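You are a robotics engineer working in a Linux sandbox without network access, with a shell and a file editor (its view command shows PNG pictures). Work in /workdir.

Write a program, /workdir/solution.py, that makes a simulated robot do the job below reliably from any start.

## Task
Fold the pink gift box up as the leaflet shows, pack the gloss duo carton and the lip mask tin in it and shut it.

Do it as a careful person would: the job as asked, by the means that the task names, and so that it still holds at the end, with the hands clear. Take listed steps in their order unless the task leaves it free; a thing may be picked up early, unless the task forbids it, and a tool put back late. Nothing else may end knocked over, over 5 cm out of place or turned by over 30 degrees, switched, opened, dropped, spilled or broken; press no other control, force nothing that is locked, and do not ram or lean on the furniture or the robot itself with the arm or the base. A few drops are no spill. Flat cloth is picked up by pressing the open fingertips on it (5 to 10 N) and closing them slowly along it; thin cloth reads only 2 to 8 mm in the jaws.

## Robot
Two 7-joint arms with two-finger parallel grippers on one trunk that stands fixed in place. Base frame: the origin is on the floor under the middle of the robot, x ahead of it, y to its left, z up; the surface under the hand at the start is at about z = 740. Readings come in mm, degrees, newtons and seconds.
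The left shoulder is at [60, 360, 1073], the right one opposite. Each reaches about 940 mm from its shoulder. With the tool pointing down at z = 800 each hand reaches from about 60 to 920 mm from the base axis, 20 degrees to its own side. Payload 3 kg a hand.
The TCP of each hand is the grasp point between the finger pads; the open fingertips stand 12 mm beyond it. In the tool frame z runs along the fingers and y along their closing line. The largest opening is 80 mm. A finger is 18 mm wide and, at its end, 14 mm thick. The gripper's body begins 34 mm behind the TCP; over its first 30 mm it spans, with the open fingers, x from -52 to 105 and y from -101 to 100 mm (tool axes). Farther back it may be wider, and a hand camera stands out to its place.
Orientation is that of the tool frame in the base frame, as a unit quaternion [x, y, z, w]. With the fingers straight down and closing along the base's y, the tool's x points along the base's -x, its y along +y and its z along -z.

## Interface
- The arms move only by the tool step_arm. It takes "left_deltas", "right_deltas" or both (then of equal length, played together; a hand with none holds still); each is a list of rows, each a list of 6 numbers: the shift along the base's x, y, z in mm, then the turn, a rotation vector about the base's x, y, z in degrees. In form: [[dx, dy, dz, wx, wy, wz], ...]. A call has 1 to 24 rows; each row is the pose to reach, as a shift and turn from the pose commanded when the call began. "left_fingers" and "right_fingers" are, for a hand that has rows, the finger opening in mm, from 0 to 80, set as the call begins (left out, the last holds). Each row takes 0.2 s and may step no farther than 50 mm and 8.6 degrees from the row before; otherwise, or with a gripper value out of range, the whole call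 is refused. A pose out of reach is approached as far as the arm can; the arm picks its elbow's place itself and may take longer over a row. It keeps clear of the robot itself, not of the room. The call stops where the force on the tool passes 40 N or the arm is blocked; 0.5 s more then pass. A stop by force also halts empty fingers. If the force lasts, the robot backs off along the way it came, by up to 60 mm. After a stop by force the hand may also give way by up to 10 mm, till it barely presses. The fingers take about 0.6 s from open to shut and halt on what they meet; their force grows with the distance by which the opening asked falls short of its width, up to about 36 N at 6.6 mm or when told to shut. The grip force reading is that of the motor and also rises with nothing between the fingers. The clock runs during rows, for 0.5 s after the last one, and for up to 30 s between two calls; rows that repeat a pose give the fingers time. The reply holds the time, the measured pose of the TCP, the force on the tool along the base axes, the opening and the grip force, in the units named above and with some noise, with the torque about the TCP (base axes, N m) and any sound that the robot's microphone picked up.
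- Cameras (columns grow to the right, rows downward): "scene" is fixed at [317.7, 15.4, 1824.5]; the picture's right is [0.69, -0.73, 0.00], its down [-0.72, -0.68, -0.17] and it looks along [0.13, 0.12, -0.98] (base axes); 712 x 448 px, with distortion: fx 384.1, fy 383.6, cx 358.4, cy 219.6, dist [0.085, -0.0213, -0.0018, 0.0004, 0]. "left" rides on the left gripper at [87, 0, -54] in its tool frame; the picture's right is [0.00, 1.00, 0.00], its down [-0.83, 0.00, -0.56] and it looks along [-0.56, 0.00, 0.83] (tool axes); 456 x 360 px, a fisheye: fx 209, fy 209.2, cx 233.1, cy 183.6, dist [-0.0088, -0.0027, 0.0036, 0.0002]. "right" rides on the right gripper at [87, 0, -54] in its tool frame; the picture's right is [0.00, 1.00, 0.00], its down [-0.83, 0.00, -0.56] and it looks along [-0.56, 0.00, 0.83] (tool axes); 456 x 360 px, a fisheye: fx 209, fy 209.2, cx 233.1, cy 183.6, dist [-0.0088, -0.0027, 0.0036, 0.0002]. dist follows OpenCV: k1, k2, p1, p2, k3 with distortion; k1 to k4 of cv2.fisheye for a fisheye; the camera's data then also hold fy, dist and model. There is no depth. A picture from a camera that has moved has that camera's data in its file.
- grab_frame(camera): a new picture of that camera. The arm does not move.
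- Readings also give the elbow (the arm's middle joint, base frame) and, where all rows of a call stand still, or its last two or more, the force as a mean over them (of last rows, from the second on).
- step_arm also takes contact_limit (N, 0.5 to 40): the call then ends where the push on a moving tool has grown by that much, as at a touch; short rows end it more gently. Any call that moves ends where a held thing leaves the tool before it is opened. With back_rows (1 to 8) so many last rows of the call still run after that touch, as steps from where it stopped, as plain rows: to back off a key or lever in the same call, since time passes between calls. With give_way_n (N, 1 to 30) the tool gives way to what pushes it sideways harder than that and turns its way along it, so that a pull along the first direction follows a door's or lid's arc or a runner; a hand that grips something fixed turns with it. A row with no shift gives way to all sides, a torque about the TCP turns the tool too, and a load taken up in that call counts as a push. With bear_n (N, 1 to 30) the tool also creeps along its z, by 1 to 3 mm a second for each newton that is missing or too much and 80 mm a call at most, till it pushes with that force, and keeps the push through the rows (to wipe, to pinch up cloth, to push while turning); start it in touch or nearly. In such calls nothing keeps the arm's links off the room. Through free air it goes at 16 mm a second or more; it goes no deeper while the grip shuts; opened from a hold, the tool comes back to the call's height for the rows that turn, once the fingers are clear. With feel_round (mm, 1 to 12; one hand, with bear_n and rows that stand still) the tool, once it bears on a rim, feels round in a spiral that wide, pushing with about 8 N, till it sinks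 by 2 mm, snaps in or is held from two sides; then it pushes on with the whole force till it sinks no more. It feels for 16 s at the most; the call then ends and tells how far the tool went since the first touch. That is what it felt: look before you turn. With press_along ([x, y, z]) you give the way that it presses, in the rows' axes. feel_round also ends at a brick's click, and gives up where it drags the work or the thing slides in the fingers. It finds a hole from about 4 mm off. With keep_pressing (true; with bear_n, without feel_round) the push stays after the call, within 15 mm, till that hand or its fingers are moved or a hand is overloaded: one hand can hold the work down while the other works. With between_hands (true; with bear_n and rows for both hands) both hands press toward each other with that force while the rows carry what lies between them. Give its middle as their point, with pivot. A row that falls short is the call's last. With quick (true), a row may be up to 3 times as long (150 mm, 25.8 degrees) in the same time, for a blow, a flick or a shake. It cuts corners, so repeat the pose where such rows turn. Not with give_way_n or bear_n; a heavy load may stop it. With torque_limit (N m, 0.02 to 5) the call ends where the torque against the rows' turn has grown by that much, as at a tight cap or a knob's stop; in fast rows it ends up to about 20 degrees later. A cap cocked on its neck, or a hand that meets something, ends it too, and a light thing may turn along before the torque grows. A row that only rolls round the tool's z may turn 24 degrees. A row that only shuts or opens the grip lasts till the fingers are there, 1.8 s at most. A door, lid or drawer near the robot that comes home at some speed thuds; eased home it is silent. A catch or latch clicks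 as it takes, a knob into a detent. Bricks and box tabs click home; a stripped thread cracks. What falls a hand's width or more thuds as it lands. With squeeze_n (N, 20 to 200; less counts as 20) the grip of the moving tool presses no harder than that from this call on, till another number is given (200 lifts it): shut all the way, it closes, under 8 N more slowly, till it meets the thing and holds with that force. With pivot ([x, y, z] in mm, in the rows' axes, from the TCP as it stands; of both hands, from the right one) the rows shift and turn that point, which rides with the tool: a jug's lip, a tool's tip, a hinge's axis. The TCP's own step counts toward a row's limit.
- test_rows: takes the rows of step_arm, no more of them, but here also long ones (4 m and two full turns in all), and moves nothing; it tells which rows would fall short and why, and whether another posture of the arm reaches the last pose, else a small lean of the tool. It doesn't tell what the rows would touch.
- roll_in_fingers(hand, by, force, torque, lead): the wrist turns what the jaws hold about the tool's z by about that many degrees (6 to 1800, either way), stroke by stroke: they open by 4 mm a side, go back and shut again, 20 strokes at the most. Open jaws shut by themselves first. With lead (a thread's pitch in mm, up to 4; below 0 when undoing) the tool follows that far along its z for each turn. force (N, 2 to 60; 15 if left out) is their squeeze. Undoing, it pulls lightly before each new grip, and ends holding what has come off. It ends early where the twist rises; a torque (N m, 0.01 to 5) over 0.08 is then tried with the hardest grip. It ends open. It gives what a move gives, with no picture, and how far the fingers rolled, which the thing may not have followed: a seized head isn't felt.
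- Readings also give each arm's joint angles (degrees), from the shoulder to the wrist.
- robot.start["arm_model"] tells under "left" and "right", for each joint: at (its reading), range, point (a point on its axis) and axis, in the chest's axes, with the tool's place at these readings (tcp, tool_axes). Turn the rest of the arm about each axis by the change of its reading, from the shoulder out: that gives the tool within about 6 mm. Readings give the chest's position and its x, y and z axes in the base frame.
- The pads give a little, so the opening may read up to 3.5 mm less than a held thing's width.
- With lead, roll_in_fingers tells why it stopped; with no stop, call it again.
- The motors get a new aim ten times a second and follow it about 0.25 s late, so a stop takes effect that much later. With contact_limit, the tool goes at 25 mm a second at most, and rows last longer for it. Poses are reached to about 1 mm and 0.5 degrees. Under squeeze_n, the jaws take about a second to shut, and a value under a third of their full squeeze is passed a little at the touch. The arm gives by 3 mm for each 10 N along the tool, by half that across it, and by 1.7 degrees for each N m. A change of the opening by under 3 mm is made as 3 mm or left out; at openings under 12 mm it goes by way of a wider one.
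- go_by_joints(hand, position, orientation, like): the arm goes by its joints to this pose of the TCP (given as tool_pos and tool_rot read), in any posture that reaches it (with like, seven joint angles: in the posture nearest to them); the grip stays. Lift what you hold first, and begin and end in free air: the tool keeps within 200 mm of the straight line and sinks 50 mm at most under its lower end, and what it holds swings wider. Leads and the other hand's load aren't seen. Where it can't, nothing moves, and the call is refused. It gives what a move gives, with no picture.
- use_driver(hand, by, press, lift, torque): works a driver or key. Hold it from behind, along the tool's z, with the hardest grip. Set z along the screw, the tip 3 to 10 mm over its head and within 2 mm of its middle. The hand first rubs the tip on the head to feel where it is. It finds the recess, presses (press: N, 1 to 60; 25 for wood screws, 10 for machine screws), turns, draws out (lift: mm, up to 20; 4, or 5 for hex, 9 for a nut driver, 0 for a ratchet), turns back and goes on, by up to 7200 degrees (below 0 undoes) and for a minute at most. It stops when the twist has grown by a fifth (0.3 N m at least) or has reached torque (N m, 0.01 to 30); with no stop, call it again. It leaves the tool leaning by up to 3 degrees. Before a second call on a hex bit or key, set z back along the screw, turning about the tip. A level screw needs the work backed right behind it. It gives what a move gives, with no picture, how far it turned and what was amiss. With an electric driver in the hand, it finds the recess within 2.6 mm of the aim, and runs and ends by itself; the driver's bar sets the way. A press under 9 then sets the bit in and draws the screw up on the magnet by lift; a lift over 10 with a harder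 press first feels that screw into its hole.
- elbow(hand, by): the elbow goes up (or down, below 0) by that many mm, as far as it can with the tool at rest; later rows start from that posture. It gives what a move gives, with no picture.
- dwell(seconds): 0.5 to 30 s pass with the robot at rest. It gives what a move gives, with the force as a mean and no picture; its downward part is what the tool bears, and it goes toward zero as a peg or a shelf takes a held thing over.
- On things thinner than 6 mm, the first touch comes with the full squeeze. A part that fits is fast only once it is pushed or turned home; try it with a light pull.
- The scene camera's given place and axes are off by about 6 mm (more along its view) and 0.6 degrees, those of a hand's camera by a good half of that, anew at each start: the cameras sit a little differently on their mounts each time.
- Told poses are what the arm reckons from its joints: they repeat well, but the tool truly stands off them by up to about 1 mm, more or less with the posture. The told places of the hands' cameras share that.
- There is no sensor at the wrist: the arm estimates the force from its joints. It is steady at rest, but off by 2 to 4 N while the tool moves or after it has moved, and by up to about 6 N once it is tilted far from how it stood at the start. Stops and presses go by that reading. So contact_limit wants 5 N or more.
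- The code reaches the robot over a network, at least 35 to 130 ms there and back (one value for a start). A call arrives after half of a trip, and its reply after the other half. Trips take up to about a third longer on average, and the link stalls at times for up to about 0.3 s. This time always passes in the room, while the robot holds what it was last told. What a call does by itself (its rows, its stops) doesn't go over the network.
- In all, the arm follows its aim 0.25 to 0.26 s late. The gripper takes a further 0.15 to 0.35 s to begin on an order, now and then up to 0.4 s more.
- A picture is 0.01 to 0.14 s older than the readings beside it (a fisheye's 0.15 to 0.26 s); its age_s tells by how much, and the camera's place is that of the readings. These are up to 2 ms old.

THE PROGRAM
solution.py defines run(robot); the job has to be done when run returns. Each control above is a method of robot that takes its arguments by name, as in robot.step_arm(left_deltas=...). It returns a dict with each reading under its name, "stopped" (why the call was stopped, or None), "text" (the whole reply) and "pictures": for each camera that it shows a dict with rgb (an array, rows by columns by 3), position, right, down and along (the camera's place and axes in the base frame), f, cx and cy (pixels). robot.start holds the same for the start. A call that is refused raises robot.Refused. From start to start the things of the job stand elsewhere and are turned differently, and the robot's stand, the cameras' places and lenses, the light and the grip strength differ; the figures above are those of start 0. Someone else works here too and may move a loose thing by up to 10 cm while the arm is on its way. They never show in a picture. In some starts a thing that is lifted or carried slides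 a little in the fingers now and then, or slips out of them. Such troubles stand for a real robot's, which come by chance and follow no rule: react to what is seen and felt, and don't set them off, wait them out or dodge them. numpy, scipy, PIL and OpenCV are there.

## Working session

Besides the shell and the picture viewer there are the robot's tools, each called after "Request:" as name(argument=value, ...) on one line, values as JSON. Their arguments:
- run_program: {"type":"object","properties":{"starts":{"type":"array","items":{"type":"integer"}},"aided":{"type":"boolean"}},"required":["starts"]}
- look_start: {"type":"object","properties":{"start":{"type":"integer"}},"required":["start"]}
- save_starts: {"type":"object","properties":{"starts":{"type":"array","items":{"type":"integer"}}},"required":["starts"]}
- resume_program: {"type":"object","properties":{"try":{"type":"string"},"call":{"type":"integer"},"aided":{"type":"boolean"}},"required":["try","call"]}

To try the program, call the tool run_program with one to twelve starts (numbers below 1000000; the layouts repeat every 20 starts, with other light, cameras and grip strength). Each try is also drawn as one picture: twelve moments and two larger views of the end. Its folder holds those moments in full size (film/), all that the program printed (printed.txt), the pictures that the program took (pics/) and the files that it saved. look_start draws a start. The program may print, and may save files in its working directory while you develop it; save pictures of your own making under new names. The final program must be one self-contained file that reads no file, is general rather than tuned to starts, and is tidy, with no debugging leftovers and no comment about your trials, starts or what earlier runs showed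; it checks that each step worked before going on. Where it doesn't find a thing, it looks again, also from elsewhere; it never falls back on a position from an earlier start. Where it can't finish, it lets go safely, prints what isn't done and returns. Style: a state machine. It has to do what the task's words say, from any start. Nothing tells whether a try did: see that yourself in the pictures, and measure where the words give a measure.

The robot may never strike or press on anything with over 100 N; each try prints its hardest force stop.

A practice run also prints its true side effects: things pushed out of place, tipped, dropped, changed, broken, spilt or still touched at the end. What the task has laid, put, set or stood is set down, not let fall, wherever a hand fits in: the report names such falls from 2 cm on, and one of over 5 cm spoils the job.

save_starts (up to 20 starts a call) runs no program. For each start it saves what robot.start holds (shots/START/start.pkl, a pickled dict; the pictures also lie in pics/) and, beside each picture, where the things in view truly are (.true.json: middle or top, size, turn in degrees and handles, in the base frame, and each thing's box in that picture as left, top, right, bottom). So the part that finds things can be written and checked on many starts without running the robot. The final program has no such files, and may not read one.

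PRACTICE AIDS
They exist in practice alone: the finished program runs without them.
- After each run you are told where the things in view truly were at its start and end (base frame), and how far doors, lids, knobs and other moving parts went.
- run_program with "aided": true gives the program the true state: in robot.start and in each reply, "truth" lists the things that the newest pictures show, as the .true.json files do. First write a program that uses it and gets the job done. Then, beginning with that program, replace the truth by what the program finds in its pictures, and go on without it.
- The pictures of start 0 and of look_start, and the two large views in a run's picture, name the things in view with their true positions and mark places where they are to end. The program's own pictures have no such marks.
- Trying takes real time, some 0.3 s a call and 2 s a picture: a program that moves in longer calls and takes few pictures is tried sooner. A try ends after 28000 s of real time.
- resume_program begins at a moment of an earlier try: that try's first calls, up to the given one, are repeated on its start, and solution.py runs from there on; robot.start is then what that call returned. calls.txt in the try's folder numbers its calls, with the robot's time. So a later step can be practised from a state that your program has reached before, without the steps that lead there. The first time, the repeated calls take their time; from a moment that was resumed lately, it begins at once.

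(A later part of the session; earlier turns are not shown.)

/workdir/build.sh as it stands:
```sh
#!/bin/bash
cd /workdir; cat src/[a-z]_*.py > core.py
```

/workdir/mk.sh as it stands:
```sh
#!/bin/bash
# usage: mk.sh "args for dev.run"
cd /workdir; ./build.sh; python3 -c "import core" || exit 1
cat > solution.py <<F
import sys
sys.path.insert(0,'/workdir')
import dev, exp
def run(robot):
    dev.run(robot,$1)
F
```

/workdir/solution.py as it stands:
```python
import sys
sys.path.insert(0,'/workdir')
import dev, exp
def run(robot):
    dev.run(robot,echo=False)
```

Request:
run_program(starts=[33,34,37,39,41,43,44,46,48,57], aided=true)

```text
start 33: the program ran to its end; ended at 721 s after 431 calls; force stops 1, the hardest at 40 N; side effects: none; picture: runs/092_start33/film.png
truly, at the start (base frame, mm): pink gift box middle [504.0, 50.0, 741.0], turned -179.0 degrees; gloss duo carton middle [447.0, 317.0, 749.0], turned -33.0 degrees; pink gift box inside top [505.0, 48.0, 743.0], turned -179.0 degrees; lip mask tin middle [417.0, -308.0, 749.0], turned -103.0 degrees; pink gift box lid flap middle [509.0, -248.0, 741.0], turned to 0.0 degrees (shut 90.0, open 0.0); pink gift box inner wall middle [502.0, 205.0, 741.0], turned to 0.0 degrees (shut 90.0, open 0.0); pink gift box lid middle [507.0, -154.0, 741.0], turned to 0.0 degrees (shut 90.0, open 0.0); pink gift box wall top middle [503.0, 180.0, 741.0], turned to -0.0 degrees (shut 90.0, open 0.0); pink gift box left lid wing middle [612.0, -155.0, 741.0], turned to 0.0 degrees (shut 90.0, open 0.0); pink gift box front wall middle [503.0, 154.0, 741.0], turned to -0.0 degrees (shut 90.0, open 0.0); pink gift box right front ear middle [389.0, 155.0, 741.0], turned to -0.0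 degrees (shut 90.0, open 0.0); pink gift box right lid wing middle [403.0, -158.0, 741.0], turned to 0.0 degrees (shut 90.0, open 0.0); pink gift box back wall middle [506.0, -55.0, 741.0], turned to -0.0 degrees (shut 90.0, open 0.0); pink gift box left front ear middle [617.0, 158.0, 741.0], turned to -0.0 degrees (shut 90.0, open 0.0); pink gift box left back ear middle [620.0, -52.0, 741.0], turned to 0.0 degrees (shut 90.0, open 0.0); pink gift box right side middle [390.0, 48.0, 741.0], turned to 0.0 degrees (shut 90.0, open 0.0)
truly, at the end (base frame, mm): pink gift box inside top [490.0, 179.0, 743.0], turned -179.0 degrees; pink gift box wall top middle [488.0, 259.0, 786.0], turned to 95.0 degrees (shut 90.0, open 0.0); pink gift box front wall middle [488.0, 262.0, 764.0], turned to 89.4 degrees (shut 90.0, open 0.0); pink gift box inner wall middle [488.0, 255.0, 764.0], turned to 84.1 degrees (shut 90.0, open 0.0); pink gift box lid flap middle [488.0, 251.0, 764.0], turned to 85.4 degrees (shut 90.0, open 0.0); pink gift box lid middle [490.0, 173.0, 785.0], turned to 94.1 degrees (shut 90.0, open 0.0); pink gift box left side middle [581.0, 183.0, 764.0], turned to 89.8 degrees (shut 90.0, open 0.0); pink gift box right lid wing middle [404.0, 174.0, 767.0], turned to 92.9 degrees (shut 90.0, open 0.0); pink gift box right side middle [398.0, 178.0, 764.0], turned to 89.8 degrees (shut 90.0, open 0.0); pink gift box back wall middle [492.0, 98.0, 764.0], turned to 87.3 degrees (shut 90.0, open 0.0); dishtowel middle [674.0, 626.0, 759.0], its own corners [[647.0, 711.0, 743.0], [568.0, 553.0, 743.0], [762.0, 535.0, 743.0], [710.0, 762.0, 743.0]], 31% lying open; gift box leaflet middle [782.0, 11.0, 873.0], turned -102.0 degrees
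truly, parts that move: pink gift box lid flap turns from 90 (shut) to 0 (open) degrees: 0 at the start, 0 to 106.9 on the way, 85.4 at the end; pink gift box inner wall turns from 90 (shut) to 0 (open) degrees: 0 at the start, -4.1 to 109 on the way, 84.1 at the end; pink gift box lid turns from 90 (shut) to 0 (open) degrees: 0 at the start, -0.5 to 94.1 on the way, 94.1 at the end; pink gift box wall top turns from 90 (shut) to 0 (open) degrees: -0 at the start, -0 to 136.1 on the way, 95 at the end; pink gift box left lid wing turns from 90 (shut) to 0 (open) degrees: 0 at the start, 0 to 161.5 on the way, 93 at the end; pink gift box front wall turns from 90 (shut) to 0 (open) degrees: -0 at the start, -0.1 to 90.6 on the way, 89.4 at the end; pink gift box right front ear turns from 90 (shut) to 0 (open) degrees: -0 at the start, -20.6 to 148.7 on the way, 89.6 at the end; pink gift box right lid wing turns from 90 (shut) to 0 (open) degrees: 0 at the start, 0 to 160.8 on the way, 92.9 at the end
Trouble at 'start_sides': the arm stopped in row 5 (left hand): the force on the tool passed its limit at 40 N (the 
DONE 431

start 34: the program ran to its end; ended at 724 s after 424 calls; force stops 0; side effects: none; picture: runs/092_start34/film.png
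truly, at the start (base frame, mm): pink gift box middle [618.0, 93.0, 741.0], turned -150.0 degrees; gloss duo carton middle [650.0, 458.0, 749.0], turned -35.0 degrees; pink gift box inside top [619.0, 92.0, 743.0], turned -150.0 degrees; lip mask tin middle [585.0, -233.0, 749.0], turned -124.0 degrees; pink gift box right lid wing middle [633.0, -137.0, 741.0], turned to 0.0 degrees (shut 90.0, open 0.0); pink gift box inner wall middle [539.0, 227.0, 741.0], turned to 0.0 degrees (shut 90.0, open 0.0); pink gift box wall top middle [552.0, 205.0, 741.0], turned to -0.0 degrees (shut 90.0, open 0.0); pink gift box right back ear middle [572.0, -54.0, 741.0], turned to 0.0 degrees (shut 90.0, open 0.0); pink gift box lid middle [721.0, -82.0, 741.0], turned to 0.0 degrees (shut 90.0, open 0.0); pink gift box lid flap middle [769.0, -164.0, 741.0], turned to 0.0 degrees (shut 90.0, open 0.0); pink gift box left front ear middle [663.0, 243.0, 741.0], turned to -0.0 degrees (shut 90.0, open 0.0); pink gift box front wall middle [565.0, 183.0, 741.0], turned to -0.0 degrees (shut 90.0, open 0.0); pink gift box back wall middle [671.0, 3.0, 741.0], turned to -0.0 degrees (shut 90.0, open 0.0); pink gift box right front ear middle [466.0, 128.0, 741.0], turned to -0.0 degrees (shut 90.0, open 0.0); pink gift box right side middle [520.0, 35.0, 741.0], turned to 0.0 degrees (shut 90.0, open 0.0); pink gift box left lid wing middle [812.0, -32.0, 741.0], turned to 0.0 degrees (shut 90.0, open 0.0)
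truly, at the end (base frame, mm): pink gift box inside top [609.0, 173.0, 743.0], turned -179.0 degrees; pink gift box wall top middle [608.0, 254.0, 786.0], turned to 94.9 degrees (shut 90.0, open 0.0); pink gift box front wall middle [608.0, 257.0, 764.0], turned to 89.4 degrees (shut 90.0, open 0.0); pink gift box inner wall middle [608.0, 250.0, 764.0], turned to 84.2 degrees (shut 90.0, open 0.0); pink gift box lid flap middle [608.0, 245.0, 763.0], turned to 84.9 degrees (shut 90.0, open 0.0); pink gift box lid middle [609.0, 168.0, 784.0], turned to 94.6 degrees (shut 90.0, open 0.0); pink gift box left side middle [700.0, 176.0, 764.0], turned to 89.8 degrees (shut 90.0, open 0.0); pink gift box right side middle [517.0, 174.0, 764.0], turned to 89.8 degrees (shut 90.0, open 0.0); pink gift box right lid wing middle [521.0, 170.0, 767.0], turned to 87.8 degrees (shut 90.0, open 0.0); pink gift box back wall middle [609.0, 92.0, 764.0], turned to 87.3 degrees (shut 90.0, open 0.0); gift box leaflet middle [979.0, 189.0, 873.0], turned -86.0 degrees; dishtowel middle [824.0, 726.0, 759.0], its own corners [[797.0, 811.0, 743.0], [717.0, 653.0, 743.0], [912.0, 635.0, 743.0], [860.0, 862.0, 743.0]], 31% lying open
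truly, parts that move: pink gift box right lid wing turns from 90 (shut) to 0 (open) degrees: 0 at the start, 0 to 152.7 on the way, 87.8 at the end; pink gift box inner wall turns from 90 (shut) to 0 (open) degrees: 0 at the start, -3.6 to 109 on the way, 84.2 at the end; pink gift box wall top turns from 90 (shut) to 0 (open) degrees: -0 at the start, -0 to 136.4 on the way, 94.9 at the end; pink gift box right back ear turns from 90 (shut) to 0 (open) degrees: 0 at the start, -16.3 to 147.5 on the way, 89.4 at the end; pink gift box lid turns from 90 (shut) to 0 (open) degrees: 0 at the start, -0.5 to 94.6 on the way, 94.6 at the end; pink gift box lid flap turns from 90 (shut) to 0 (open) degrees: 0 at the start, 0 to 96.9 on the way, 84.9 at the end; pink gift box left front ear turns from 90 (shut) to 0 (open) degrees: -0 at the start, -17 to 147 on the way, 89.6 at the end; pink gift box front wall turns from 90 (shut) to 0 (open) degrees: -0 at the start, -0.1 to 90.6 on the way, 89.4 at the end
DONE 424

start 37: the program ran to its end; ended at 725 s after 417 calls; force stops 0; side effects: none; picture: runs/092_start37/film.png
truly, at the start (base frame, mm): pink gift box middle [470.0, 123.0, 741.0], turned 160.0 degrees; gloss duo carton middle [439.0, 413.0, 749.0], turned -153.0 degrees; pink gift box inside top [469.0, 122.0, 743.0], turned 160.0 degrees; lip mask tin middle [412.0, -236.0, 749.0], turned -93.0 degrees; pink gift box left lid wing middle [496.0, -106.0, 741.0], turned to 0.0 degrees (shut 90.0, open 0.0); pink gift box left back ear middle [541.0, -13.0, 741.0], turned to 0.0 degrees (shut 90.0, open 0.0); pink gift box inner wall middle [524.0, 269.0, 741.0], turned to 0.0 degrees (shut 90.0, open 0.0); pink gift box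 left side middle [577.0, 84.0, 741.0], turned to 0.0 degrees (shut 90.0, open 0.0); pink gift box lid middle [399.0, -67.0, 741.0], turned to 0.0 degrees (shut 90.0, open 0.0); pink gift box wall top middle [515.0, 245.0, 741.0], turned to -0.0 degrees (shut 90.0, open 0.0); pink gift box back wall middle [433.0, 26.0, 741.0], turned to -0.0 degrees (shut 90.0, open 0.0); pink gift box right front ear middle [400.0, 263.0, 741.0], turned to -0.0 degrees (shut 90.0, open 0.0); pink gift box lid flap middle [366.0, -156.0, 741.0], turned to 0.0 degrees (shut 90.0, open 0.0); pink gift box front wall middle [506.0, 221.0, 741.0], turned to -0.0 degrees (shut 90.0, open 0.0); gift box leaflet middle [763.0, 232.0, 873.0], turned -106.0 degrees; pink gift box left front ear middle [614.0, 184.0, 741.0], turned to -0.0 degrees (shut 90.0, open 0.0)
truly, at the end (base frame, mm): pink gift box inside top [464.0, 174.0, 743.0], turned 180.0 degrees; pink gift box wall top middle [464.0, 254.0, 786.0], turned to 95.0 degrees (shut 90.0, open 0.0); pink gift box front wall middle [464.0, 257.0, 764.0], turned to 89.4 degrees (shut 90.0, open 0.0); pink gift box inner wall middle [464.0, 250.0, 764.0], turned to 84.1 degrees (shut 90.0, open 0.0); pink gift box lid flap middle [464.0, 245.0, 763.0], turned to 85.0 degrees (shut 90.0, open 0.0); pink gift box lid middle [464.0, 168.0, 784.0], turned to 94.6 degrees (shut 90.0, open 0.0); pink gift box left side middle [555.0, 175.0, 764.0], turned to 89.8 degrees (shut 90.0, open 0.0); pink gift box right lid wing middle [377.0, 171.0, 767.0], turned to 92.6 degrees (shut 90.0, open 0.0); pink gift box right side middle [372.0, 176.0, 764.0], turned to 89.8 degrees (shut 90.0, open 0.0); gift box leaflet middle [763.0, 232.0,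 873.0], turned -106.0 degrees; pink gift box back wall middle [463.0, 93.0, 764.0], turned to 87.3 degrees (shut 90.0, open 0.0); dishtowel middle [674.0, 726.0, 759.0], its own corners [[647.0, 811.0, 743.0], [568.0, 653.0, 743.0], [762.0, 635.0, 743.0], [710.0, 862.0, 743.0]], 31% lying open
truly, parts that move: pink gift box left lid wing turns from 90 (shut) to 0 (open) degrees: 0 at the start, 0 to 166 on the way, 95.8 at the end; pink gift box left back ear turns from 90 (shut) to 0 (open) degrees: 0 at the start, -16.8 to 147 on the way, 89.4 at the end; pink gift box inner wall turns from 90 (shut) to 0 (open) degrees: 0 at the start, -4.2 to 108.9 on the way, 84.1 at the end; pink gift box left side turns from 90 (shut) to 0 (open) degrees: 0 at the start, 0 to 143.8 on the way, 89.8 at the end; pink gift box lid turns from 90 (shut) to 0 (open) degrees: 0 at the start, -0.5 to 94.6 on the way, 94.6 at the end; pink gift box wall top turns from 90 (shut) to 0 (open) degrees: -0 at the start, -0 to 137.1 on the way, 95 at the end; pink gift box back wall turns from 90 (shut) to 0 (open) degrees: -0 at the start, -2.3 to 90.6 on the way, 87.3 at the end; pink gift box right front ear turns from 90 (shut) to 0 (open) degrees: -0 at the start, -25.3 to 149.1 on the way, 89.6 at the end
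DONE 417

start 39: the program ran to its end; ended at 794 s after 453 calls; force stops 0; side effects: none; picture: runs/092_start39/film.png
truly, at the start (base frame, mm): pink gift box middle [612.0, 60.0, 741.0], turned 154.0 degrees; gloss duo carton middle [640.0, 357.0, 749.0], turned 89.0 degrees; pink gift box inside top [611.0, 59.0, 743.0], turned 154.0 degrees; lip mask tin middle [625.0, -298.0, 749.0], turned -112.0 degrees; pink gift box lid flap middle [481.0, -207.0, 741.0], turned to 0.0 degrees (shut 90.0, open 0.0); pink gift box lid middle [522.0, -123.0, 741.0], turned to 0.0 degrees (shut 90.0, open 0.0); pink gift box left lid wing middle [615.0, -171.0, 741.0], turned to 0.0 degrees (shut 90.0, open 0.0); pink gift box right lid wing middle [427.0, -79.0, 741.0], turned to 0.0 degrees (shut 90.0, open 0.0); pink gift box back wall middle [566.0, -34.0, 741.0], turned to -0.0 degrees (shut 90.0, open 0.0); pink gift box right front ear middle [556.0, 206.0, 741.0], turned to -0.0 degrees (shut 90.0, open 0.0); pink gift box left back ear middle [668.0, -83.0, 741.0], turned to 0.0 degrees (shut 90.0, open 0.0); pink gift box right back ear middle [464.0, 17.0, 741.0], turned to 0.0 degrees (shut 90.0, open 0.0); pink gift box right side middle [509.0, 110.0, 741.0], turned to 0.0 degrees (shut 90.0, open 0.0); pink gift box wall top middle [669.0, 177.0, 741.0], turned to -0.0 degrees (shut 90.0, open 0.0); pink gift box inner wall middle [680.0, 200.0, 741.0], turned to 0.0 degrees (shut 90.0, open 0.0); pink gift box front wall middle [657.0, 154.0, 741.0], turned to -0.0 degrees (shut 90.0, open 0.0)
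truly, at the end (base frame, mm): pink gift box inside top [610.0, 173.0, 743.0], turned -180.0 degrees; pink gift box wall top middle [610.0, 253.0, 786.0], turned to 94.9 degrees (shut 90.0, open 0.0); pink gift box front wall middle [610.0, 257.0, 764.0], turned to 89.4 degrees (shut 90.0, open 0.0); pink gift box inner wall middle [610.0, 250.0, 764.0], turned to 84.2 degrees (shut 90.0, open 0.0); pink gift box lid flap middle [610.0, 245.0, 762.0], turned to 84.6 degrees (shut 90.0, open 0.0); pink gift box lid middle [611.0, 168.0, 783.0], turned to 94.9 degrees (shut 90.0, open 0.0); pink gift box left side middle [702.0, 176.0, 764.0], turned to 89.8 degrees (shut 90.0, open 0.0); pink gift box right side middle [519.0, 174.0, 764.0], turned to 89.8 degrees (shut 90.0, open 0.0); pink gift box right lid wing middle [524.0, 169.0, 766.0], turned to 90.3 degrees (shut 90.0, open 0.0); pink gift box back wall middle [611.0, 92.0, 764.0], turned to 87.4 degrees (shut 90.0, open 0.0); dishtowel middle [824.0, 676.0, 759.0], its own corners [[797.0, 761.0, 743.0], [717.0, 603.0, 743.0], [912.0, 585.0, 743.0], [860.0, 812.0, 743.0]], 31% lying open; gift box leaflet middle [979.0, 120.0, 873.0], turned -78.0 degrees
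truly, parts that move: pink gift box lid flap turns from 90 (shut) to 0 (open) degrees: 0 at the start, 0 to 97.7 on the way, 84.6 at the end; pink gift box lid turns from 90 (shut) to 0 (open) degrees: 0 at the start, -0.5 to 94.9 on the way, 94.9 at the end; pink gift box left lid wing turns from 90 (shut) to 0 (open) degrees: 0 at the start, 0 to 165.5 on the way, 95.3 at the end; pink gift box right lid wing turns from 90 (shut) to 0 (open) degrees: 0 at the start, 0 to 156.7 on the way, 90.3 at the end; pink gift box back wall turns from 90 (shut) to 0 (open) degrees: -0 at the start, -2.8 to 90.5 on the way, 87.4 at the end; pink gift box right front ear turns from 90 (shut) to 0 (open) degrees: -0 at the start, -21.2 to 148.4 on the way, 89.6 at the end; pink gift box left back ear turns from 90 (shut) to 0 (open) degrees: 0 at the start, -14.9 to 147.9 on the way, 89.4 at the end; pink gift box right back ear turns from 90 (shut) to 0 (open) degrees: 0 at the start, -21.5 to 146.1 on the way, 89.4 at the end
DONE 453

start 41: the program ran to its end; ended at 721 s after 424 calls; force stops 0; side effects: none; picture: runs/092_start41/film.png
truly, at the start (base frame, mm): pink gift box middle [539.0, 163.0, 741.0], turned -180.0 degrees; gloss duo carton middle [461.0, 461.0, 749.0], turned -98.0 degrees; pink gift box inside top [539.0, 161.0, 743.0], turned -180.0 degrees; lip mask tin middle [531.0, -240.0, 749.0], turned -123.0 degrees; pink gift box inner wall middle [538.0, 318.0, 741.0], turned to 0.0 degrees (shut 90.0, open 0.0); pink gift box wall top middle [539.0, 293.0, 741.0], turned to -0.0 degrees (shut 90.0, open 0.0); pink gift box front wall middle [539.0, 267.0, 741.0], turned to -0.0 degrees (shut 90.0, open 0.0); pink gift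 box lid flap middle [541.0, -135.0, 741.0], turned to 0.0 degrees (shut 90.0, open 0.0); pink gift box left lid wing middle [645.0, -43.0, 741.0], turned to 0.0 degrees (shut 90.0, open 0.0); pink gift box left front ear middle [653.0, 270.0, 741.0], turned to -0.0 degrees (shut 90.0, open 0.0); pink gift box lid middle [541.0, -41.0, 741.0], turned to 0.0 degrees (shut 90.0, open 0.0); pink gift box right front ear middle [425.0, 269.0, 741.0], turned to -0.0 degrees (shut 90.0, open 0.0); gift box leaflet middle [798.0, 190.0, 873.0], turned -86.0 degrees; pink gift box left back ear middle [654.0, 60.0, 741.0], turned to 0.0 degrees (shut 90.0, open 0.0); pink gift box right lid wing middle [436.0, -44.0, 741.0], turned to 0.0 degrees (shut 90.0, open 0.0); pink gift box back wall middle [540.0, 58.0, 741.0], turned to -0.0 degrees (shut 90.0, open 0.0)
truly, at the end (base frame, mm): pink gift box inside top [547.0, 175.0, 743.0], turned -180.0 degrees; pink gift box wall top middle [546.0, 255.0, 786.0], turned to 94.9 degrees (shut 90.0, open 0.0); pink gift box front wall middle [546.0, 258.0, 764.0], turned to 89.4 degrees (shut 90.0, open 0.0); pink gift box inner wall middle [546.0, 251.0, 764.0], turned to 84.1 degrees (shut 90.0, open 0.0); pink gift box lid flap middle [546.0, 247.0, 764.0], turned to 85.2 degrees (shut 90.0, open 0.0); pink gift box lid middle [547.0, 170.0, 784.0], turned to 94.4 degrees (shut 90.0, open 0.0); pink gift box left side middle [639.0, 177.0, 764.0], turned to 89.8 degrees (shut 90.0, open 0.0); pink gift box right lid wing middle [461.0, 171.0, 767.0], turned to 94.0 degrees (shut 90.0, open 0.0); pink gift box right side middle [455.0, 176.0, 764.0], turned to 89.8 degrees (shut 90.0, open 0.0); gift box leaflet middle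 [798.0, 190.0, 873.0], turned -86.0 degrees; pink gift box back wall middle [547.0, 94.0, 764.0], turned to 87.3 degrees (shut 90.0, open 0.0); dishtowel middle [724.0, 726.0, 759.0], its own corners [[697.0, 811.0, 743.0], [617.0, 653.0, 743.0], [812.0, 635.0, 743.0], [760.0, 862.0, 743.0]], 31% lying open
truly, parts that move: pink gift box inner wall turns from 90 (shut) to 0 (open) degrees: 0 at the start, -4.1 to 108.2 on the way, 84.1 at the end; pink gift box wall top turns from 90 (shut) to 0 (open) degrees: -0 at the start, -0 to 136.5 on the way, 94.9 at the end; pink gift box front wall turns from 90 (shut) to 0 (open) degrees: -0 at the start, -0.1 to 90.6 on the way, 89.4 at the end; pink gift box lid flap turns from 90 (shut) to 0 (open) degrees: 0 at the start, 0 to 106.4 on the way, 85.2 at the end; pink gift box left lid wing turns from 90 (shut) to 0 (open) degrees: 0 at the start, 0 to 165.3 on the way, 95.6 at the end; pink gift box left front ear turns from 90 (shut) to 0 (open) degrees: -0 at the start, -16.6 to 148 on the way, 89.6 at the end; pink gift box lid turns from 90 (shut) to 0 (open) degrees: 0 at the start, -0.5 to 94.4 on the way, 94.4 at the end; pink gift box right front ear turns from 90 (shut) to 0 (open) degrees: -0 at the start, -21.2 to 148.6 on the way, 89.6 at the end
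DONE 424

start 43: the program ran to its end; ended at 727 s after 411 calls; force stops 0; side effects: none; picture: runs/092_start43/film.png
truly, at the start (base frame, mm): pink gift box middle [526.0, -78.0, 741.0], turned -18.0 degrees; gloss duo carton middle [588.0, 311.0, 749.0], turned 159.0 degrees; pink gift box inside top [527.0, -77.0, 743.0], turned -18.0 degrees; lip mask tin middle [579.0, -392.0, 749.0], turned -109.0 degrees; pink gift box right front ear middle [602.0, -215.0, 741.0], turned to -0.0 degrees (shut 90.0, open 0.0); pink gift box inner wall middle [479.0, -226.0, 741.0], turned to 0.0 degrees (shut 90.0, open 0.0); pink gift box wall top middle [487.0, -202.0, 741.0], turned to -0.0 degrees (shut 90.0, open 0.0); pink gift box front wall middle [494.0, -178.0, 741.0], turned to -0.0 degrees (shut 90.0, open 0.0); pink gift box left lid wing middle [490.0, 150.0, 741.0], turned to 0.0 degrees (shut 90.0, open 0.0); pink gift box right side middle [635.0, -113.0, 741.0], turned to 0.0 degrees (shut 90.0, open 0.0); pink gift box lid middle [588.0, 115.0, 741.0], turned to 0.0 degrees (shut 90.0, open 0.0); pink gift box lid flap middle [617.0, 205.0, 741.0], turned to 0.0 degrees (shut 90.0, open 0.0); pink gift box left back ear middle [449.0, 55.0, 741.0], turned to 0.0 degrees (shut 90.0, open 0.0); pink gift box back wall middle [558.0, 21.0, 741.0], turned to -0.0 degrees (shut 90.0, open 0.0); pink gift box right lid wing middle [688.0, 86.0, 741.0], turned to 0.0 degrees (shut 90.0, open 0.0); pink gift box left front ear middle [385.0, -145.0, 741.0], turned to -0.0 degrees (shut 90.0, open 0.0)
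truly, at the end (base frame, mm): pink gift box inside top [576.0, -172.0, 743.0], turned 0.0 degrees; pink gift box wall top middle [576.0, -252.0, 786.0], turned to 95.0 degrees (shut 90.0, open 0.0); pink gift box front wall middle [576.0, -256.0, 764.0], turned to 89.4 degrees (shut 90.0, open 0.0); pink gift box inner wall middle [576.0, -249.0, 764.0], turned to 84.1 degrees (shut 90.0, open 0.0); pink gift box lid flap middle [576.0, -244.0, 764.0], turned to 85.4 degrees (shut 90.0, open 0.0); pink gift box lid middle [576.0, -167.0, 784.0], turned to 94.2 degrees (shut 90.0, open 0.0); pink gift box right side middle [667.0, -174.0, 764.0], turned to 89.8 degrees (shut 90.0, open 0.0); pink gift box left lid wing middle [489.0, -169.0, 767.0], turned to 91.9 degrees (shut 90.0, open 0.0); pink gift box left side middle [484.0, -174.0, 764.0], turned to 89.8 degrees (shut 90.0, open 0.0); pink gift box back wall middle [576.0, -91.0, 764.0], turned to 87.3 degrees (shut 90.0, open 0.0); gift box leaflet middle [894.0, 74.0, 873.0], turned -83.0 degrees; dishtowel middle [774.0, 576.0, 759.0], its own corners [[747.0, 661.0, 743.0], [667.0, 503.0, 743.0], [862.0, 485.0, 743.0], [810.0, 712.0, 743.0]], 31% lying open
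truly, parts that move: pink gift box right front ear turns from 90 (shut) to 0 (open) degrees: -0 at the start, -16.6 to 147.8 on the way, 89.6 at the end; pink gift box inner wall turns from 90 (shut) to 0 (open) degrees: 0 at the start, -3.9 to 109.1 on the way, 84.1 at the end; pink gift box wall top turns from 90 (shut) to 0 (open) degrees: -0 at the start, -0 to 137 on the way, 95 at the end; pink gift box front wall turns from 90 (shut) to 0 (open) degrees: -0 at the start, -0.1 to 90.6 on the way, 89.4 at the end; pink gift box left lid wing turns from 90 (shut) to 0 (open) degrees: 0 at the start, 0 to 159.2 on the way, 91.9 at the end; pink gift box right side turns from 90 (shut) to 0 (open) degrees: 0 at the start, 0 to 143.8 on the way, 89.8 at the end; pink gift box lid turns from 90 (shut) to 0 (open) degrees: 0 at the start, -0.5 to 94.2 on the way, 94.2 at the end; pink gift box lid flap turns from 90 (shut) to 0 (open) degrees: 0 at the start, 0 to 100.1 on the way, 85.4 at the end
DONE 411

start 44: the program ran to its end; ended at 819 s after 457 calls; force stops 2, the hardest at 42 N; side effects: none; picture: runs/092_start44/film.png
truly, at the start (base frame, mm): pink gift box middle [461.0, 20.0, 741.0], turned 175.0 degrees; gloss duo carton middle [407.0, 338.0, 749.0], turned 87.0 degrees; pink gift box inside top [461.0, 18.0, 743.0], turned 175.0 degrees; lip mask tin middle [455.0, -369.0, 749.0], turned -78.0 degrees; pink gift box left front ear middle [584.0, 117.0, 741.0], turned to -0.0 degrees (shut 90.0, open 0.0); pink gift box inner wall middle [474.0, 175.0, 741.0], turned to 0.0 degrees (shut 90.0, open 0.0); pink gift box wall top middle [472.0, 149.0, 741.0], turned to -0.0 degrees (shut 90.0, open 0.0); pink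 gift box front wall middle [470.0, 124.0, 741.0], turned to -0.0 degrees (shut 90.0, open 0.0); gift box leaflet middle [817.0, 95.0, 873.0], turned -72.0 degrees; pink gift box left side middle [575.0, 10.0, 741.0], turned to 0.0 degrees (shut 90.0, open 0.0); pink gift box lid flap middle [436.0, -277.0, 741.0], turned to 0.0 degrees (shut 90.0, open 0.0); pink gift box lid middle [444.0, -183.0, 741.0], turned to 0.0 degrees (shut 90.0, open 0.0); pink gift box left lid wing middle [548.0, -194.0, 741.0], turned to 0.0 degrees (shut 90.0, open 0.0); pink gift box right front ear middle [356.0, 136.0, 741.0], turned to -0.0 degrees (shut 90.0, open 0.0); pink gift box right lid wing middle [340.0, -177.0, 741.0], turned to 0.0 degrees (shut 90.0, open 0.0); pink gift box back wall middle [452.0, -84.0, 741.0], turned to -0.0 degrees (shut 90.0, open 0.0)
truly, at the end (base frame, mm): pink gift box inside top [529.0, 177.0, 743.0], turned -179.0 degrees; pink gift box wall top middle [528.0, 257.0, 786.0], turned to 95.0 degrees (shut 90.0, open 0.0); pink gift box front wall middle [528.0, 260.0, 764.0], turned to 89.4 degrees (shut 90.0, open 0.0); pink gift box inner wall middle [528.0, 253.0, 764.0], turned to 84.1 degrees (shut 90.0, open 0.0); pink gift box lid flap middle [528.0, 248.0, 763.0], turned to 84.7 degrees (shut 90.0, open 0.0); pink gift box lid middle [529.0, 171.0, 784.0], turned to 94.8 degrees (shut 90.0, open 0.0); pink gift box left side middle [621.0, 180.0, 764.0], turned to 89.8 degrees (shut 90.0, open 0.0); pink gift box right lid wing middle [443.0, 172.0, 766.0], turned to 93.5 degrees (shut 90.0, open 0.0); pink gift box right side middle [438.0, 177.0, 764.0], turned to 89.8 degrees (shut 90.0, open 0.0); pink gift box back wall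 middle [531.0, 96.0, 764.0], turned to 87.3 degrees (shut 90.0, open 0.0); dishtowel middle [674.0, 626.0, 759.0], its own corners [[647.0, 711.0, 743.0], [567.0, 553.0, 743.0], [762.0, 535.0, 743.0], [710.0, 762.0, 743.0]], 31% lying open; gift box leaflet middle [817.0, 95.0, 873.0], turned -72.0 degrees
truly, parts that move: pink gift box left front ear turns from 90 (shut) to 0 (open) degrees: -0 at the start, -16.3 to 147 on the way, 89.6 at the end; pink gift box inner wall turns from 90 (shut) to 0 (open) degrees: 0 at the start, -4.1 to 108.6 on the way, 84.1 at the end; pink gift box wall top turns from 90 (shut) to 0 (open) degrees: -0 at the start, -0 to 136.6 on the way, 95 at the end; pink gift box front wall turns from 90 (shut) to 0 (open) degrees: -0 at the start, -0.1 to 90.5 on the way, 89.4 at the end; pink gift box left side turns from 90 (shut) to 0 (open) degrees: 0 at the start, 0 to 143.7 on the way, 89.8 at the end; pink gift box lid flap turns from 90 (shut) to 0 (open) degrees: 0 at the start, 0 to 99.2 on the way, 84.7 at the end; pink gift box lid turns from 90 (shut) to 0 (open) degrees: 0 at the start, -0.5 to 94.8 on the way, 94.8 at the end; pink gift box left lid wing turns from 90 (shut) to 0 (open) degrees: 0 at the start, 0 to 165.2 on the way, 95.3 at the end
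Trouble at 'start_sides': the arm stopped in row 7 (right hand): the force on the tool passed its limit at 40 N (the
Trouble at 'lock_front': the arm stopped in row 18 (left hand): the force on the tool passed its limit at 42 N (the
Trouble at 'fold_flap': the box has moved
DONE 457

start 46: the program ran to its end; ended at 800 s after 461 calls; force stops 1, the hardest at 44 N; side effects: none; picture: runs/092_start46/film.png
truly, at the start (base frame, mm): pink gift box middle [612.0, -70.0, 741.0], turned 28.0 degrees; gloss duo carton middle [612.0, 358.0, 749.0], turned 161.0 degrees; pink gift box inside top [611.0, -69.0, 743.0], turned 28.0 degrees; lip mask tin middle [535.0, -373.0, 749.0], turned -109.0 degrees; pink gift box right lid wing middle [606.0, 161.0, 741.0], turned to 0.0 degrees (shut 90.0, open 0.0); pink gift box lid middle [516.0, 108.0, 741.0], turned to 0.0 degrees (shut 90.0, open 0.0); pink gift box right back ear middle [663.0, 75.0, 741.0], turned to 0.0 degrees (shut 90.0, open 0.0); pink gift box lid flap middle [471.0, 192.0, 741.0], turned to 0.0 degrees (shut 90.0, open 0.0); pink gift box back wall middle [563.0, 21.0, 741.0], turned to -0.0 degrees (shut 90.0, open 0.0); pink gift box left front ear middle [563.0, -219.0, 741.0], turned to -0.0 degrees (shut 90.0, open 0.0); pink gift box left side middle [512.0, -125.0, 741.0], turned to 0.0 degrees (shut 90.0, open 0.0); pink gift box left lid wing middle [423.0, 62.0, 741.0], turned to 0.0 degrees (shut 90.0, open 0.0); pink gift box right side middle [713.0, -16.0, 741.0], turned to 0.0 degrees (shut 90.0, open 0.0); pink gift box left back ear middle [463.0, -33.0, 741.0], turned to 0.0 degrees (shut 90.0, open 0.0); gift box leaflet middle [901.0, 99.0, 873.0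], turned -95.0 degrees; pink gift box front wall middle [662.0, -162.0, 741.0], turned to -0.0 degrees (shut 90.0, open 0.0)
truly, at the end (base frame, mm): pink gift box inside top [575.0, -175.0, 743.0], turned -1.0 degrees; pink gift box wall top middle [574.0, -255.0, 786.0], turned to 94.9 degrees (shut 90.0, open 0.0); pink gift box front wall middle [574.0, -258.0, 764.0], turned to 89.4 degrees (shut 90.0, open 0.0); pink gift box inner wall middle [574.0, -251.0, 764.0], turned to 84.3 degrees (shut 90.0, open 0.0); pink gift box lid flap middle [574.0, -246.0, 764.0], turned to 85.2 degrees (shut 90.0, open 0.0); pink gift box lid middle [575.0, -169.0, 784.0], turned to 94.3 degrees (shut 90.0, open 0.0); pink gift box right side middle [666.0, -177.0, 764.0], turned to 89.8 degrees (shut 90.0, open 0.0); pink gift box left lid wing middle [489.0, -171.0, 767.0], turned to 92.7 degrees (shut 90.0, open 0.0); pink gift box left side middle [483.0, -175.0, 764.0], turned to 89.8 degrees (shut 90.0, open 0.0); pink gift box back wall middle [576.0, -94.0, 764.0], turned to 87.3 degrees (shut 90.0, open 0.0); gift box leaflet middle [901.0, 99.0, 873.0], turned -95.0 degrees; dishtowel middle [774.0, 626.0, 759.0], its own corners [[747.0, 711.0, 743.0], [667.0, 553.0, 743.0], [862.0, 535.0, 743.0], [810.0, 762.0, 743.0]], 31% lying open
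truly, parts that move: pink gift box right lid wing turns from 90 (shut) to 0 (open) degrees: 0 at the start, 0 to 164.1 on the way, 94.7 at the end; pink gift box lid turns from 90 (shut) to 0 (open) degrees: 0 at the start, -0.5 to 94.3 on the way, 94.3 at the end; pink gift box right back ear turns from 90 (shut) to 0 (open) degrees: 0 at the start, -13.1 to 148 on the way, 90 at the end; pink gift box lid flap turns from 90 (shut) to 0 (open) degrees: 0 at the start, 0 to 97.9 on the way, 85.2 at the end; pink gift box back wall turns from 90 (shut) to 0 (open) degrees: -0 at the start, -1.9 to 90.5 on the way, 87.3 at the end; pink gift box left front ear turns from 90 (shut) to 0 (open) degrees: -0 at the start, -22.2 to 149.3 on the way, 89.6 at the end; pink gift box left side turns from 90 (shut) to 0 (open) degrees: 0 at the start, 0 to 146.1 on the way, 89.8 at the end; pink gift box left lid wing turns from 90 (shut) to 0 (open) degrees: 0 at the start, 0 to 160.5 on the way, 92.7 at the end
Trouble at 'lock_front': the arm stopped in row 17 (right hand): the force on the tool passed its limit at 44 N (th
DONE 461

start 48: the program ran to its end; ended at 742 s after 423 calls; force stops 0; side effects: none; picture: runs/092_start48/film.png
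truly, at the start (base frame, mm): pink gift box middle [497.0, -68.0, 741.0], turned 146.0 degrees; gloss duo carton middle [466.0, 305.0, 749.0], turned -9.0 degrees; pink gift box inside top [496.0, -70.0, 743.0], turned 146.0 degrees; lip mask tin middle [434.0, -423.0, 749.0], turned -82.0 degrees; pink gift box inner wall middle [584.0, 60.0, 741.0], turned to 0.0 degrees (shut 90.0, open 0.0); pink gift box wall top middle [570.0, 39.0, 741.0], turned to -0.0 degrees (shut 90.0, open 0.0); pink gift box front wall middle [555.0, 18.0, 741.0], turned to -0.0 degrees (shut 90.0, open 0.0); pink gift box right front ear middle [462.0, 84.0, 741.0], turned to -0.0 degrees (shut 90.0, open 0.0); pink gift box left front ear middle [651.0, -44.0, 741.0], turned to -0.0 degrees (shut 90.0, open 0.0); pink gift box left lid wing middle [467.0, -297.0, 741.0], turned to 0.0 degrees (shut 90.0, open 0.0); gift box leaflet middle [826.0, -31.0, 873.0], turned -74.0 degrees; pink gift box lid middle [382.0, -237.0, 741.0], turned to 0.0 degrees (shut 90.0, open 0.0); pink gift box left back ear middle [533.0, -218.0, 741.0], turned to 0.0 degrees (shut 90.0, open 0.0); pink gift box lid flap middle [329.0, -315.0, 741.0], turned to 0.0 degrees (shut 90.0, open 0.0); pink gift box back wall middle [438.0, -155.0, 741.0], turned to -0.0 degrees (shut 90.0, open 0.0); pink gift box right side middle [402.0, -4.0, 741.0], turned to 0.0 degrees (shut 90.0, open 0.0)
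truly, at the end (base frame, mm): pink gift box inside top [523.0, 177.0, 743.0], turned -179.0 degrees; pink gift box wall top middle [521.0, 257.0, 786.0], turned to 94.9 degrees (shut 90.0, open 0.0); pink gift box front wall middle [521.0, 260.0, 764.0], turned to 89.4 degrees (shut 90.0, open 0.0); pink gift box inner wall middle [521.0, 253.0, 764.0], turned to 84.2 degrees (shut 90.0, open 0.0); pink gift box lid flap middle [521.0, 249.0, 764.0], turned to 85.4 degrees (shut 90.0, open 0.0); pink gift box lid middle [523.0, 171.0, 784.0], turned to 94.2 degrees (shut 90.0, open 0.0); pink gift box left side middle [614.0, 180.0, 764.0], turned to 89.8 degrees (shut 90.0, open 0.0); pink gift box right lid wing middle [436.0, 172.0, 767.0], turned to 91.3 degrees (shut 90.0, open 0.0); pink gift box right side middle [431.0, 177.0, 764.0], turned to 89.8 degrees (shut 90.0, open 0.0); dishtowel middle [674.0, 576.0, 759.0], its own corners [[647.0, 661.0, 743.0], [567.0, 503.0, 743.0], [762.0, 485.0, 743.0], [710.0, 712.0, 743.0]], 31% lying open; pink gift box back wall middle [524.0, 96.0, 764.0], turned to 87.3 degrees (shut 90.0, open 0.0); gift box leaflet middle [826.0, -31.0, 873.0], turned -74.0 degrees
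truly, parts that move: pink gift box inner wall turns from 90 (shut) to 0 (open) degrees: 0 at the start, -4.5 to 109.4 on the way, 84.2 at the end; pink gift box wall top turns from 90 (shut) to 0 (open) degrees: -0 at the start, -0 to 136.2 on the way, 94.9 at the end; pink gift box front wall turns from 90 (shut) to 0 (open) degrees: -0 at the start, -0.1 to 90.6 on the way, 89.4 at the end; pink gift box right front ear turns from 90 (shut) to 0 (open) degrees: -0 at the start, -23.8 to 149.9 on the way, 89.6 at the end; pink gift box left front ear turns from 90 (shut) to 0 (open) degrees: -0 at the start, -15.4 to 146.6 on the way, 89.6 at the end; pink gift box left lid wing turns from 90 (shut) to 0 (open) degrees: 0 at the start, 0 to 164.7 on the way, 95.1 at the end; pink gift box lid turns from 90 (shut) to 0 (open) degrees: 0 at the start, -0.5 to 94.2 on the way, 94.2 at the end; pink gift box left back ear turns from 90 (shut) to 0 (open) degrees: 0 at the start, -16 to 147.5 on the way, 89.4 at the end
DONE 423

start 57: the program ran to its end; ended at 760 s after 429 calls; force stops 0; side effects: none; picture: runs/092_start57/film.png
truly, at the start (base frame, mm): pink gift box middle [470.0, 124.0, 741.0], turned 160.0 degrees; gloss duo carton middle [439.0, 413.0, 749.0], turned -153.0 degrees; pink gift box inside top [469.0, 122.0, 743.0], turned 160.0 degrees; lip mask tin middle [412.0, -236.0, 749.0], turned -93.0 degrees; pink gift box left lid wing middle [496.0, -106.0, 741.0], turned to 0.0 degrees (shut 90.0, open 0.0); pink gift box lid middle [399.0, -67.0, 741.0], turned to 0.0 degrees (shut 90.0, open 0.0); pink gift box left back ear middle [541.0, -13.0, 741.0], turned to 0.0 degrees (shut 90.0, open 0.0); pink gift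 box back wall middle [433.0, 26.0, 741.0], turned to -0.0 degrees (shut 90.0, open 0.0); pink gift box lid flap middle [366.0, -156.0, 741.0], turned to 0.0 degrees (shut 90.0, open 0.0); pink gift box left side middle [577.0, 84.0, 741.0], turned to 0.0 degrees (shut 90.0, open 0.0); pink gift box right lid wing middle [300.0, -34.0, 741.0], turned to 0.0 degrees (shut 90.0, open 0.0); pink gift box right back ear middle [327.0, 66.0, 741.0], turned to 0.0 degrees (shut 90.0, open 0.0); pink gift box right front ear middle [400.0, 263.0, 741.0], turned to -0.0 degrees (shut 90.0, open 0.0); pink gift box inner wall middle [524.0, 269.0, 741.0], turned to 0.0 degrees (shut 90.0, open 0.0); pink gift box wall top middle [515.0, 246.0, 741.0], turned to -0.0 degrees (shut 90.0, open 0.0); pink gift box front wall middle [506.0, 221.0, 741.0], turned to -0.0 degrees (shut 90.0, open 0.0)
truly, at the end (base frame, mm): pink gift box inside top [461.0, 177.0, 743.0], turned -179.0 degrees; pink gift box wall top middle [461.0, 257.0, 786.0], turned to 94.9 degrees (shut 90.0, open 0.0); pink gift box front wall middle [461.0, 260.0, 764.0], turned to 89.4 degrees (shut 90.0, open 0.0); pink gift box inner wall middle [461.0, 253.0, 764.0], turned to 84.2 degrees (shut 90.0, open 0.0); pink gift box lid flap middle [461.0, 249.0, 763.0], turned to 85.0 degrees (shut 90.0, open 0.0); pink gift box lid middle [461.0, 171.0, 784.0], turned to 94.6 degrees (shut 90.0, open 0.0); pink gift box left side middle [553.0, 179.0, 764.0], turned to 89.8 degrees (shut 90.0, open 0.0); pink gift box right lid wing middle [376.0, 173.0, 767.0], turned to 94.6 degrees (shut 90.0, open 0.0); pink gift box right side middle [370.0, 178.0, 764.0], turned to 89.8 degrees (shut 90.0, open 0.0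); pink gift box back wall middle [462.0, 96.0, 764.0], turned to 87.3 degrees (shut 90.0, open 0.0); gift box leaflet middle [763.0, 232.0, 873.0], turned -106.0 degrees; dishtowel middle [674.0, 726.0, 759.0], its own corners [[647.0, 811.0, 743.0], [567.0, 653.0, 743.0], [762.0, 635.0, 743.0], [710.0, 862.0, 743.0]], 31% lying open
truly, parts that move: pink gift box left lid wing turns from 90 (shut) to 0 (open) degrees: 0 at the start, 0 to 165.5 on the way, 95.7 at the end; pink gift box lid turns from 90 (shut) to 0 (open) degrees: 0 at the start, -0.5 to 94.6 on the way, 94.6 at the end; pink gift box left back ear turns from 90 (shut) to 0 (open) degrees: 0 at the start, -17.5 to 148.5 on the way, 89.4 at the end; pink gift box back wall turns from 90 (shut) to 0 (open) degrees: -0 at the start, -1.1 to 90.6 on the way, 87.3 at the end; pink gift box lid flap turns from 90 (shut) to 0 (open) degrees: 0 at the start, 0 to 103.9 on the way, 85 at the end; pink gift box left side turns from 90 (shut) to 0 (open) degrees: 0 at the start, 0 to 144.1 on the way, 89.8 at the end; pink gift box right lid wing turns from 90 (shut) to 0 (open) degrees: 0 at the start, 0 to 163.8 on the way, 94.6 at the end; pink gift box right back ear turns from 90 (shut) to 0 (open) degrees: 0 at the start, -26.5 to 146.5 on the way, 89.4 at the end
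DONE 429
```

```bash
cd /workdir; for s in 33 44 46; do echo == $s; grep -B3 -A5 '^!!' runs/092_start$s/log.txt | cut -c1-190; done; grep -h "GRASP\|BLIND" runs/092*/log.txt | cut -c1-60 | paste - - ; for n in 784 ; do :; done; grep -n "" core.py | sed -n '785,800p' | cut -c1-150
```

```text
== 33
[50] t=69 move_box (504,50,91)
  58 err[-0.4  0.4  0.4] moved 9 
   # 62 ['stopped in row 5 (left hand): the force on the tool passed its limit at 40 N (the readings are from ']
!! 62 move_box: the arm stopped in row 5 (left hand): the force on the tool passed its limit at 40 N (the readings are from af [786, 626]
     62 F (0,51,7) (-1,0,0) w6 g3 L (0,-173,9) (-1,0,1) w0 g28
[62] t=85 recover (441,32,88)
[66] t=89 start_sides (441,33,88)
  77 err[0.3 0.3 0.4] moved 11 sn=16/18 sf=18/20
[77] t=105 fold_sides (446,34,89)
== 44
[15] t=15 clear_goods (461,20,85)
[35] t=55 move_box (462,20,85)
   # 40 ['stopped in row 7 (right hand): the force on the tool passed its limit at 40 N (the readings are from']
!! 40 move_box: the arm stopped in row 7 (right hand): the force on the tool passed its limit at 40 N (the readings are from a [791, 626]
     40 F (3,56,6) (0,0,1) w0 g18 L (10,-169,9) (-2,-3,1) w0 g0
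[40] t=61 recover (461,20,85)
  44 err[-0.1 -0.3  0.6] moved 10 
[44] t=65 start_sides (466,23,87)
  55 err[0.1 0.5 0.6] moved 11 sn=15/17 sf=18/21
--
[186] t=316 lock_front (474,20,87)
   j198 l (39,24,-4,136,8,19,25) m38 elbow 166 tool 13
   # 198 ['stopped in row 18 (left hand): the force on the tool passed its limit at 42 N (the readings are from']
!! 198 lock_front: the arm stopped in row 18 (left hand): the force on the tool passed its limit at 42 N (the readings are from a [626]
     198 F (2,62,38) (1,1,1) w42 g1 L (1,-116,9) (-3,-4,2) w60 g0
[198] t=338 recover (474,20,87)
  202 err[-0.2  0.3  0.3] moved 11 F=50/51 T=82/77 I=4/9 sn=85/90 sf=83/83 5s
[202] t=344 lock_front (474,9,87)
   # 217 ['stopped in row 4 (left hand): the held thing left the toolasured o']
--
  287 err[ 0.9 -0.2  0.3] moved 3 wn=93/94 wf=113/96
[287] t=509 fold_flap (470,170,91)
  304 err[12.  -1.2 -2.1] moved 17 P=34/30 wf=113/96 5s
!! 304 fold_flap: the box has moved [733]
     304 F (42,-210,8) (-5,1,19) w0 g16 L (-30,-314,7) (0,-3,-4) w0 g18
[304] t=537 recover (483,180,89)
  308 err[0.9 0.5 0. ] moved 13 P=10/13 wf=113/96
[308] t=548 fold_flap (473,183,91)
  325 err[-5.4 -0.7  1.2] moved 9 P=34/32 wf=113/96 5s
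== 46
  207 err[0.1 0.8 0.2] moved 1 F=44/44 T=62/64
[207] t=341 lock_front (534,-29,-91)
   # 221 ['stopped in row 17 (right hand): the force on the tool passed its limit at 44 N (the readings are fro']
!! 221 lock_front: the arm stopped in row 17 (right hand): the force on the tool passed its limit at 44 N (the readings are from  [626]
     221 F (1,62,42) (1,-1,3) w42 g0 L (3,-116,9) (-4,-4,5) w60 g0
[221] t=365 recover (534,-29,-91)
  225 err[0.6 1.5 0.4] moved 10 F=55/51 T=-14/76 I=97/3 sn=85/84 sf=83/92 3s
[225] t=370 lock_front (536,-20,-91)
   # 241 ['stopped in row 4 (right hand): the held thing left the toolasured ']
  346 GRASP glo 0.96 [ 0 -1] [-1.5 -0.2  6.7]	  375 GRASP lip 0.81 [0 0] [1.9 0.3 7.9]
  337 GRASP glo 0.89 [-1  0] [-0.8 -0.1  6.7]	  366 GRASP lip 0.93 [0 0] [-2.2 -0.7  7.9]
  332 GRASP glo 0.93 [0 0] [-0.3 -0.9  7.1]	  361 GRASP lip 0.86 [1 0] [-0.8 -0.1  7.7]
  366 GRASP glo 0.84 [0 0] [-0.1  0.2  7.7]	  395 GRASP lip 0.92 [-1  0] [-1.2 -0.1  6.5]
  340 GRASP glo 0.85 [5 0] [ 1.3 -0.9 10.3]	  369 GRASP lip 0.81 [0 0] [0.5 0.1 7.1]
  326 GRASP glo 0.95 [-1  0] [ 0.2 -0.6  6.9]	  354 GRASP lip 0.96 [0 0] [0.8 0.  7.4]
  371 GRASP glo 0.93 [ 0 -1] [-2.3  0.   7.7]	  400 GRASP lip 0.93 [1 0] [0.5 0.6 7.7]
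  375 GRASP glo 0.96 [0 0] [ 0.5 -0.1  7.5]	  403 GRASP lip 0.98 [0 0] [-0.1 -1.   7.4]
  338 GRASP glo 0.95 [-1 -1] [-0.8  0.1  7.4]	  367 GRASP lip 0.83 [1 0] [-1.   0.6  7.8]
  344 GRASP glo 0.95 [1 0] [-0.6 -0.2  7.2]	  373 GRASP lip 0.88 [0 0] [1.  0.6 7.9]
785:        self.hover({hand: fingertips(hand, self.box, 70) for hand in HANDS}, dict.fromkeys(HANDS, 0))
786:        self.arms.move({hand: [fingertips(hand, self.box, height) for height in (6, 0)] for hand in HANDS}, step=20)
787:        change = self.station.pose - self.box.pose
788:        change[2] = wrap(change[2])
789:        steps = np.linspace(0, 1, 2 + int(np.linalg.norm(change * (1, 1, 4)) / 4))
790:        between = [Box(*(self.box.pose + k * change), self.box.folds) for k in np.r_[0, 0, steps][:, None] * (1.2, 1.1, 1.5)]
791:        self.arms.move({hand: [fingertips(hand, box, 0) for box in between] for hand in HANDS}, bear_n=8, press_along=[0, 0, -1])
792:        self.box.pose += change
793:
794:    def break_flanks(self, flanks, v, hinge, length):
795:        """Push in on the edges of flat flanks and lift them, which breaks their creases.
796:
797:        Two opposite flanks are pushed against each other, a single one against a holding hand."""
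798:        def along(stops):
799:            return {hand: [self.abreast(hand, (e * u, v + e * (28 + apart), z), 40, e * roll, far=e * 40) for u, z, roll, apart in stops]
800:                    for hand, e in pushers.items()}
```

```bash
cd /workdir && for r in runs/092*; do echo $r $(sed -n '/ start_roll/,/ move_box/p' $r/log.txt | grep -o "moved [0-9]* F=[-0-9/]* T=[-0-9/]*\( I=[-0-9/]*\)\?" | sed 's/[-0-9]*\///g; s/moved /m/' | tr '\n' '|'); done; ./mk.sh "resume=('092_start46',207),stop='recover move_box',loud=('lock_front',),watch={'lock_front':('front','top','inner',('side',1),('side',-1),('front ear',1),('front ear',-1))}"
```

```text
runs/092_start33 m3 F=0 T=14 I=3|m0 F=1 T=78 I=3|m1 F=44 T=66|m0 F=89 T=80 I=98|
runs/092_start34 m3 F=0 T=16 I=1|m0 F=1 T=78 I=4|m2 F=44 T=63|m1 F=89 T=81 I=98|
runs/092_start37 m3 F=1 T=18 I=2|m1 F=1 T=79 I=3|m2 F=45 T=65|m1 F=89 T=83 I=96|
runs/092_start39 m3 F=-0 T=16 I=2|m1 F=1 T=78 I=4|m2 F=46 T=63|m1 F=89 T=82 I=97|
runs/092_start41 m2 F=0 T=16 I=3|m0 F=1 T=78 I=3|m1 F=45 T=65|m1 F=89 T=81 I=98|
runs/092_start43 m3 F=-0 T=16 I=2|m1 F=1 T=79 I=4|m2 F=45 T=62|m1 F=89 T=83 I=96|
runs/092_start44 m2 F=1 T=18 I=2|m0 F=1 T=79 I=3|m2 F=45 T=65|m11 F=51 T=77 I=9|m1 F=89 T=81 I=98|
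runs/092_start46 m3 F=0 T=16 I=2|m1 F=1 T=78 I=3|m1 F=44 T=64|m10 F=51 T=76 I=3|m1 F=89 T=81 I=98|
runs/092_start48 m3 F=0 T=16 I=2|m0 F=1 T=78 I=3|m2 F=44 T=64|m1 F=89 T=81 I=98|
runs/092_start57 m2 F=0 T=17 I=3|m0 F=1 T=78 I=4|m2 F=45 T=64|m0 F=89 T=81 I=98|
```

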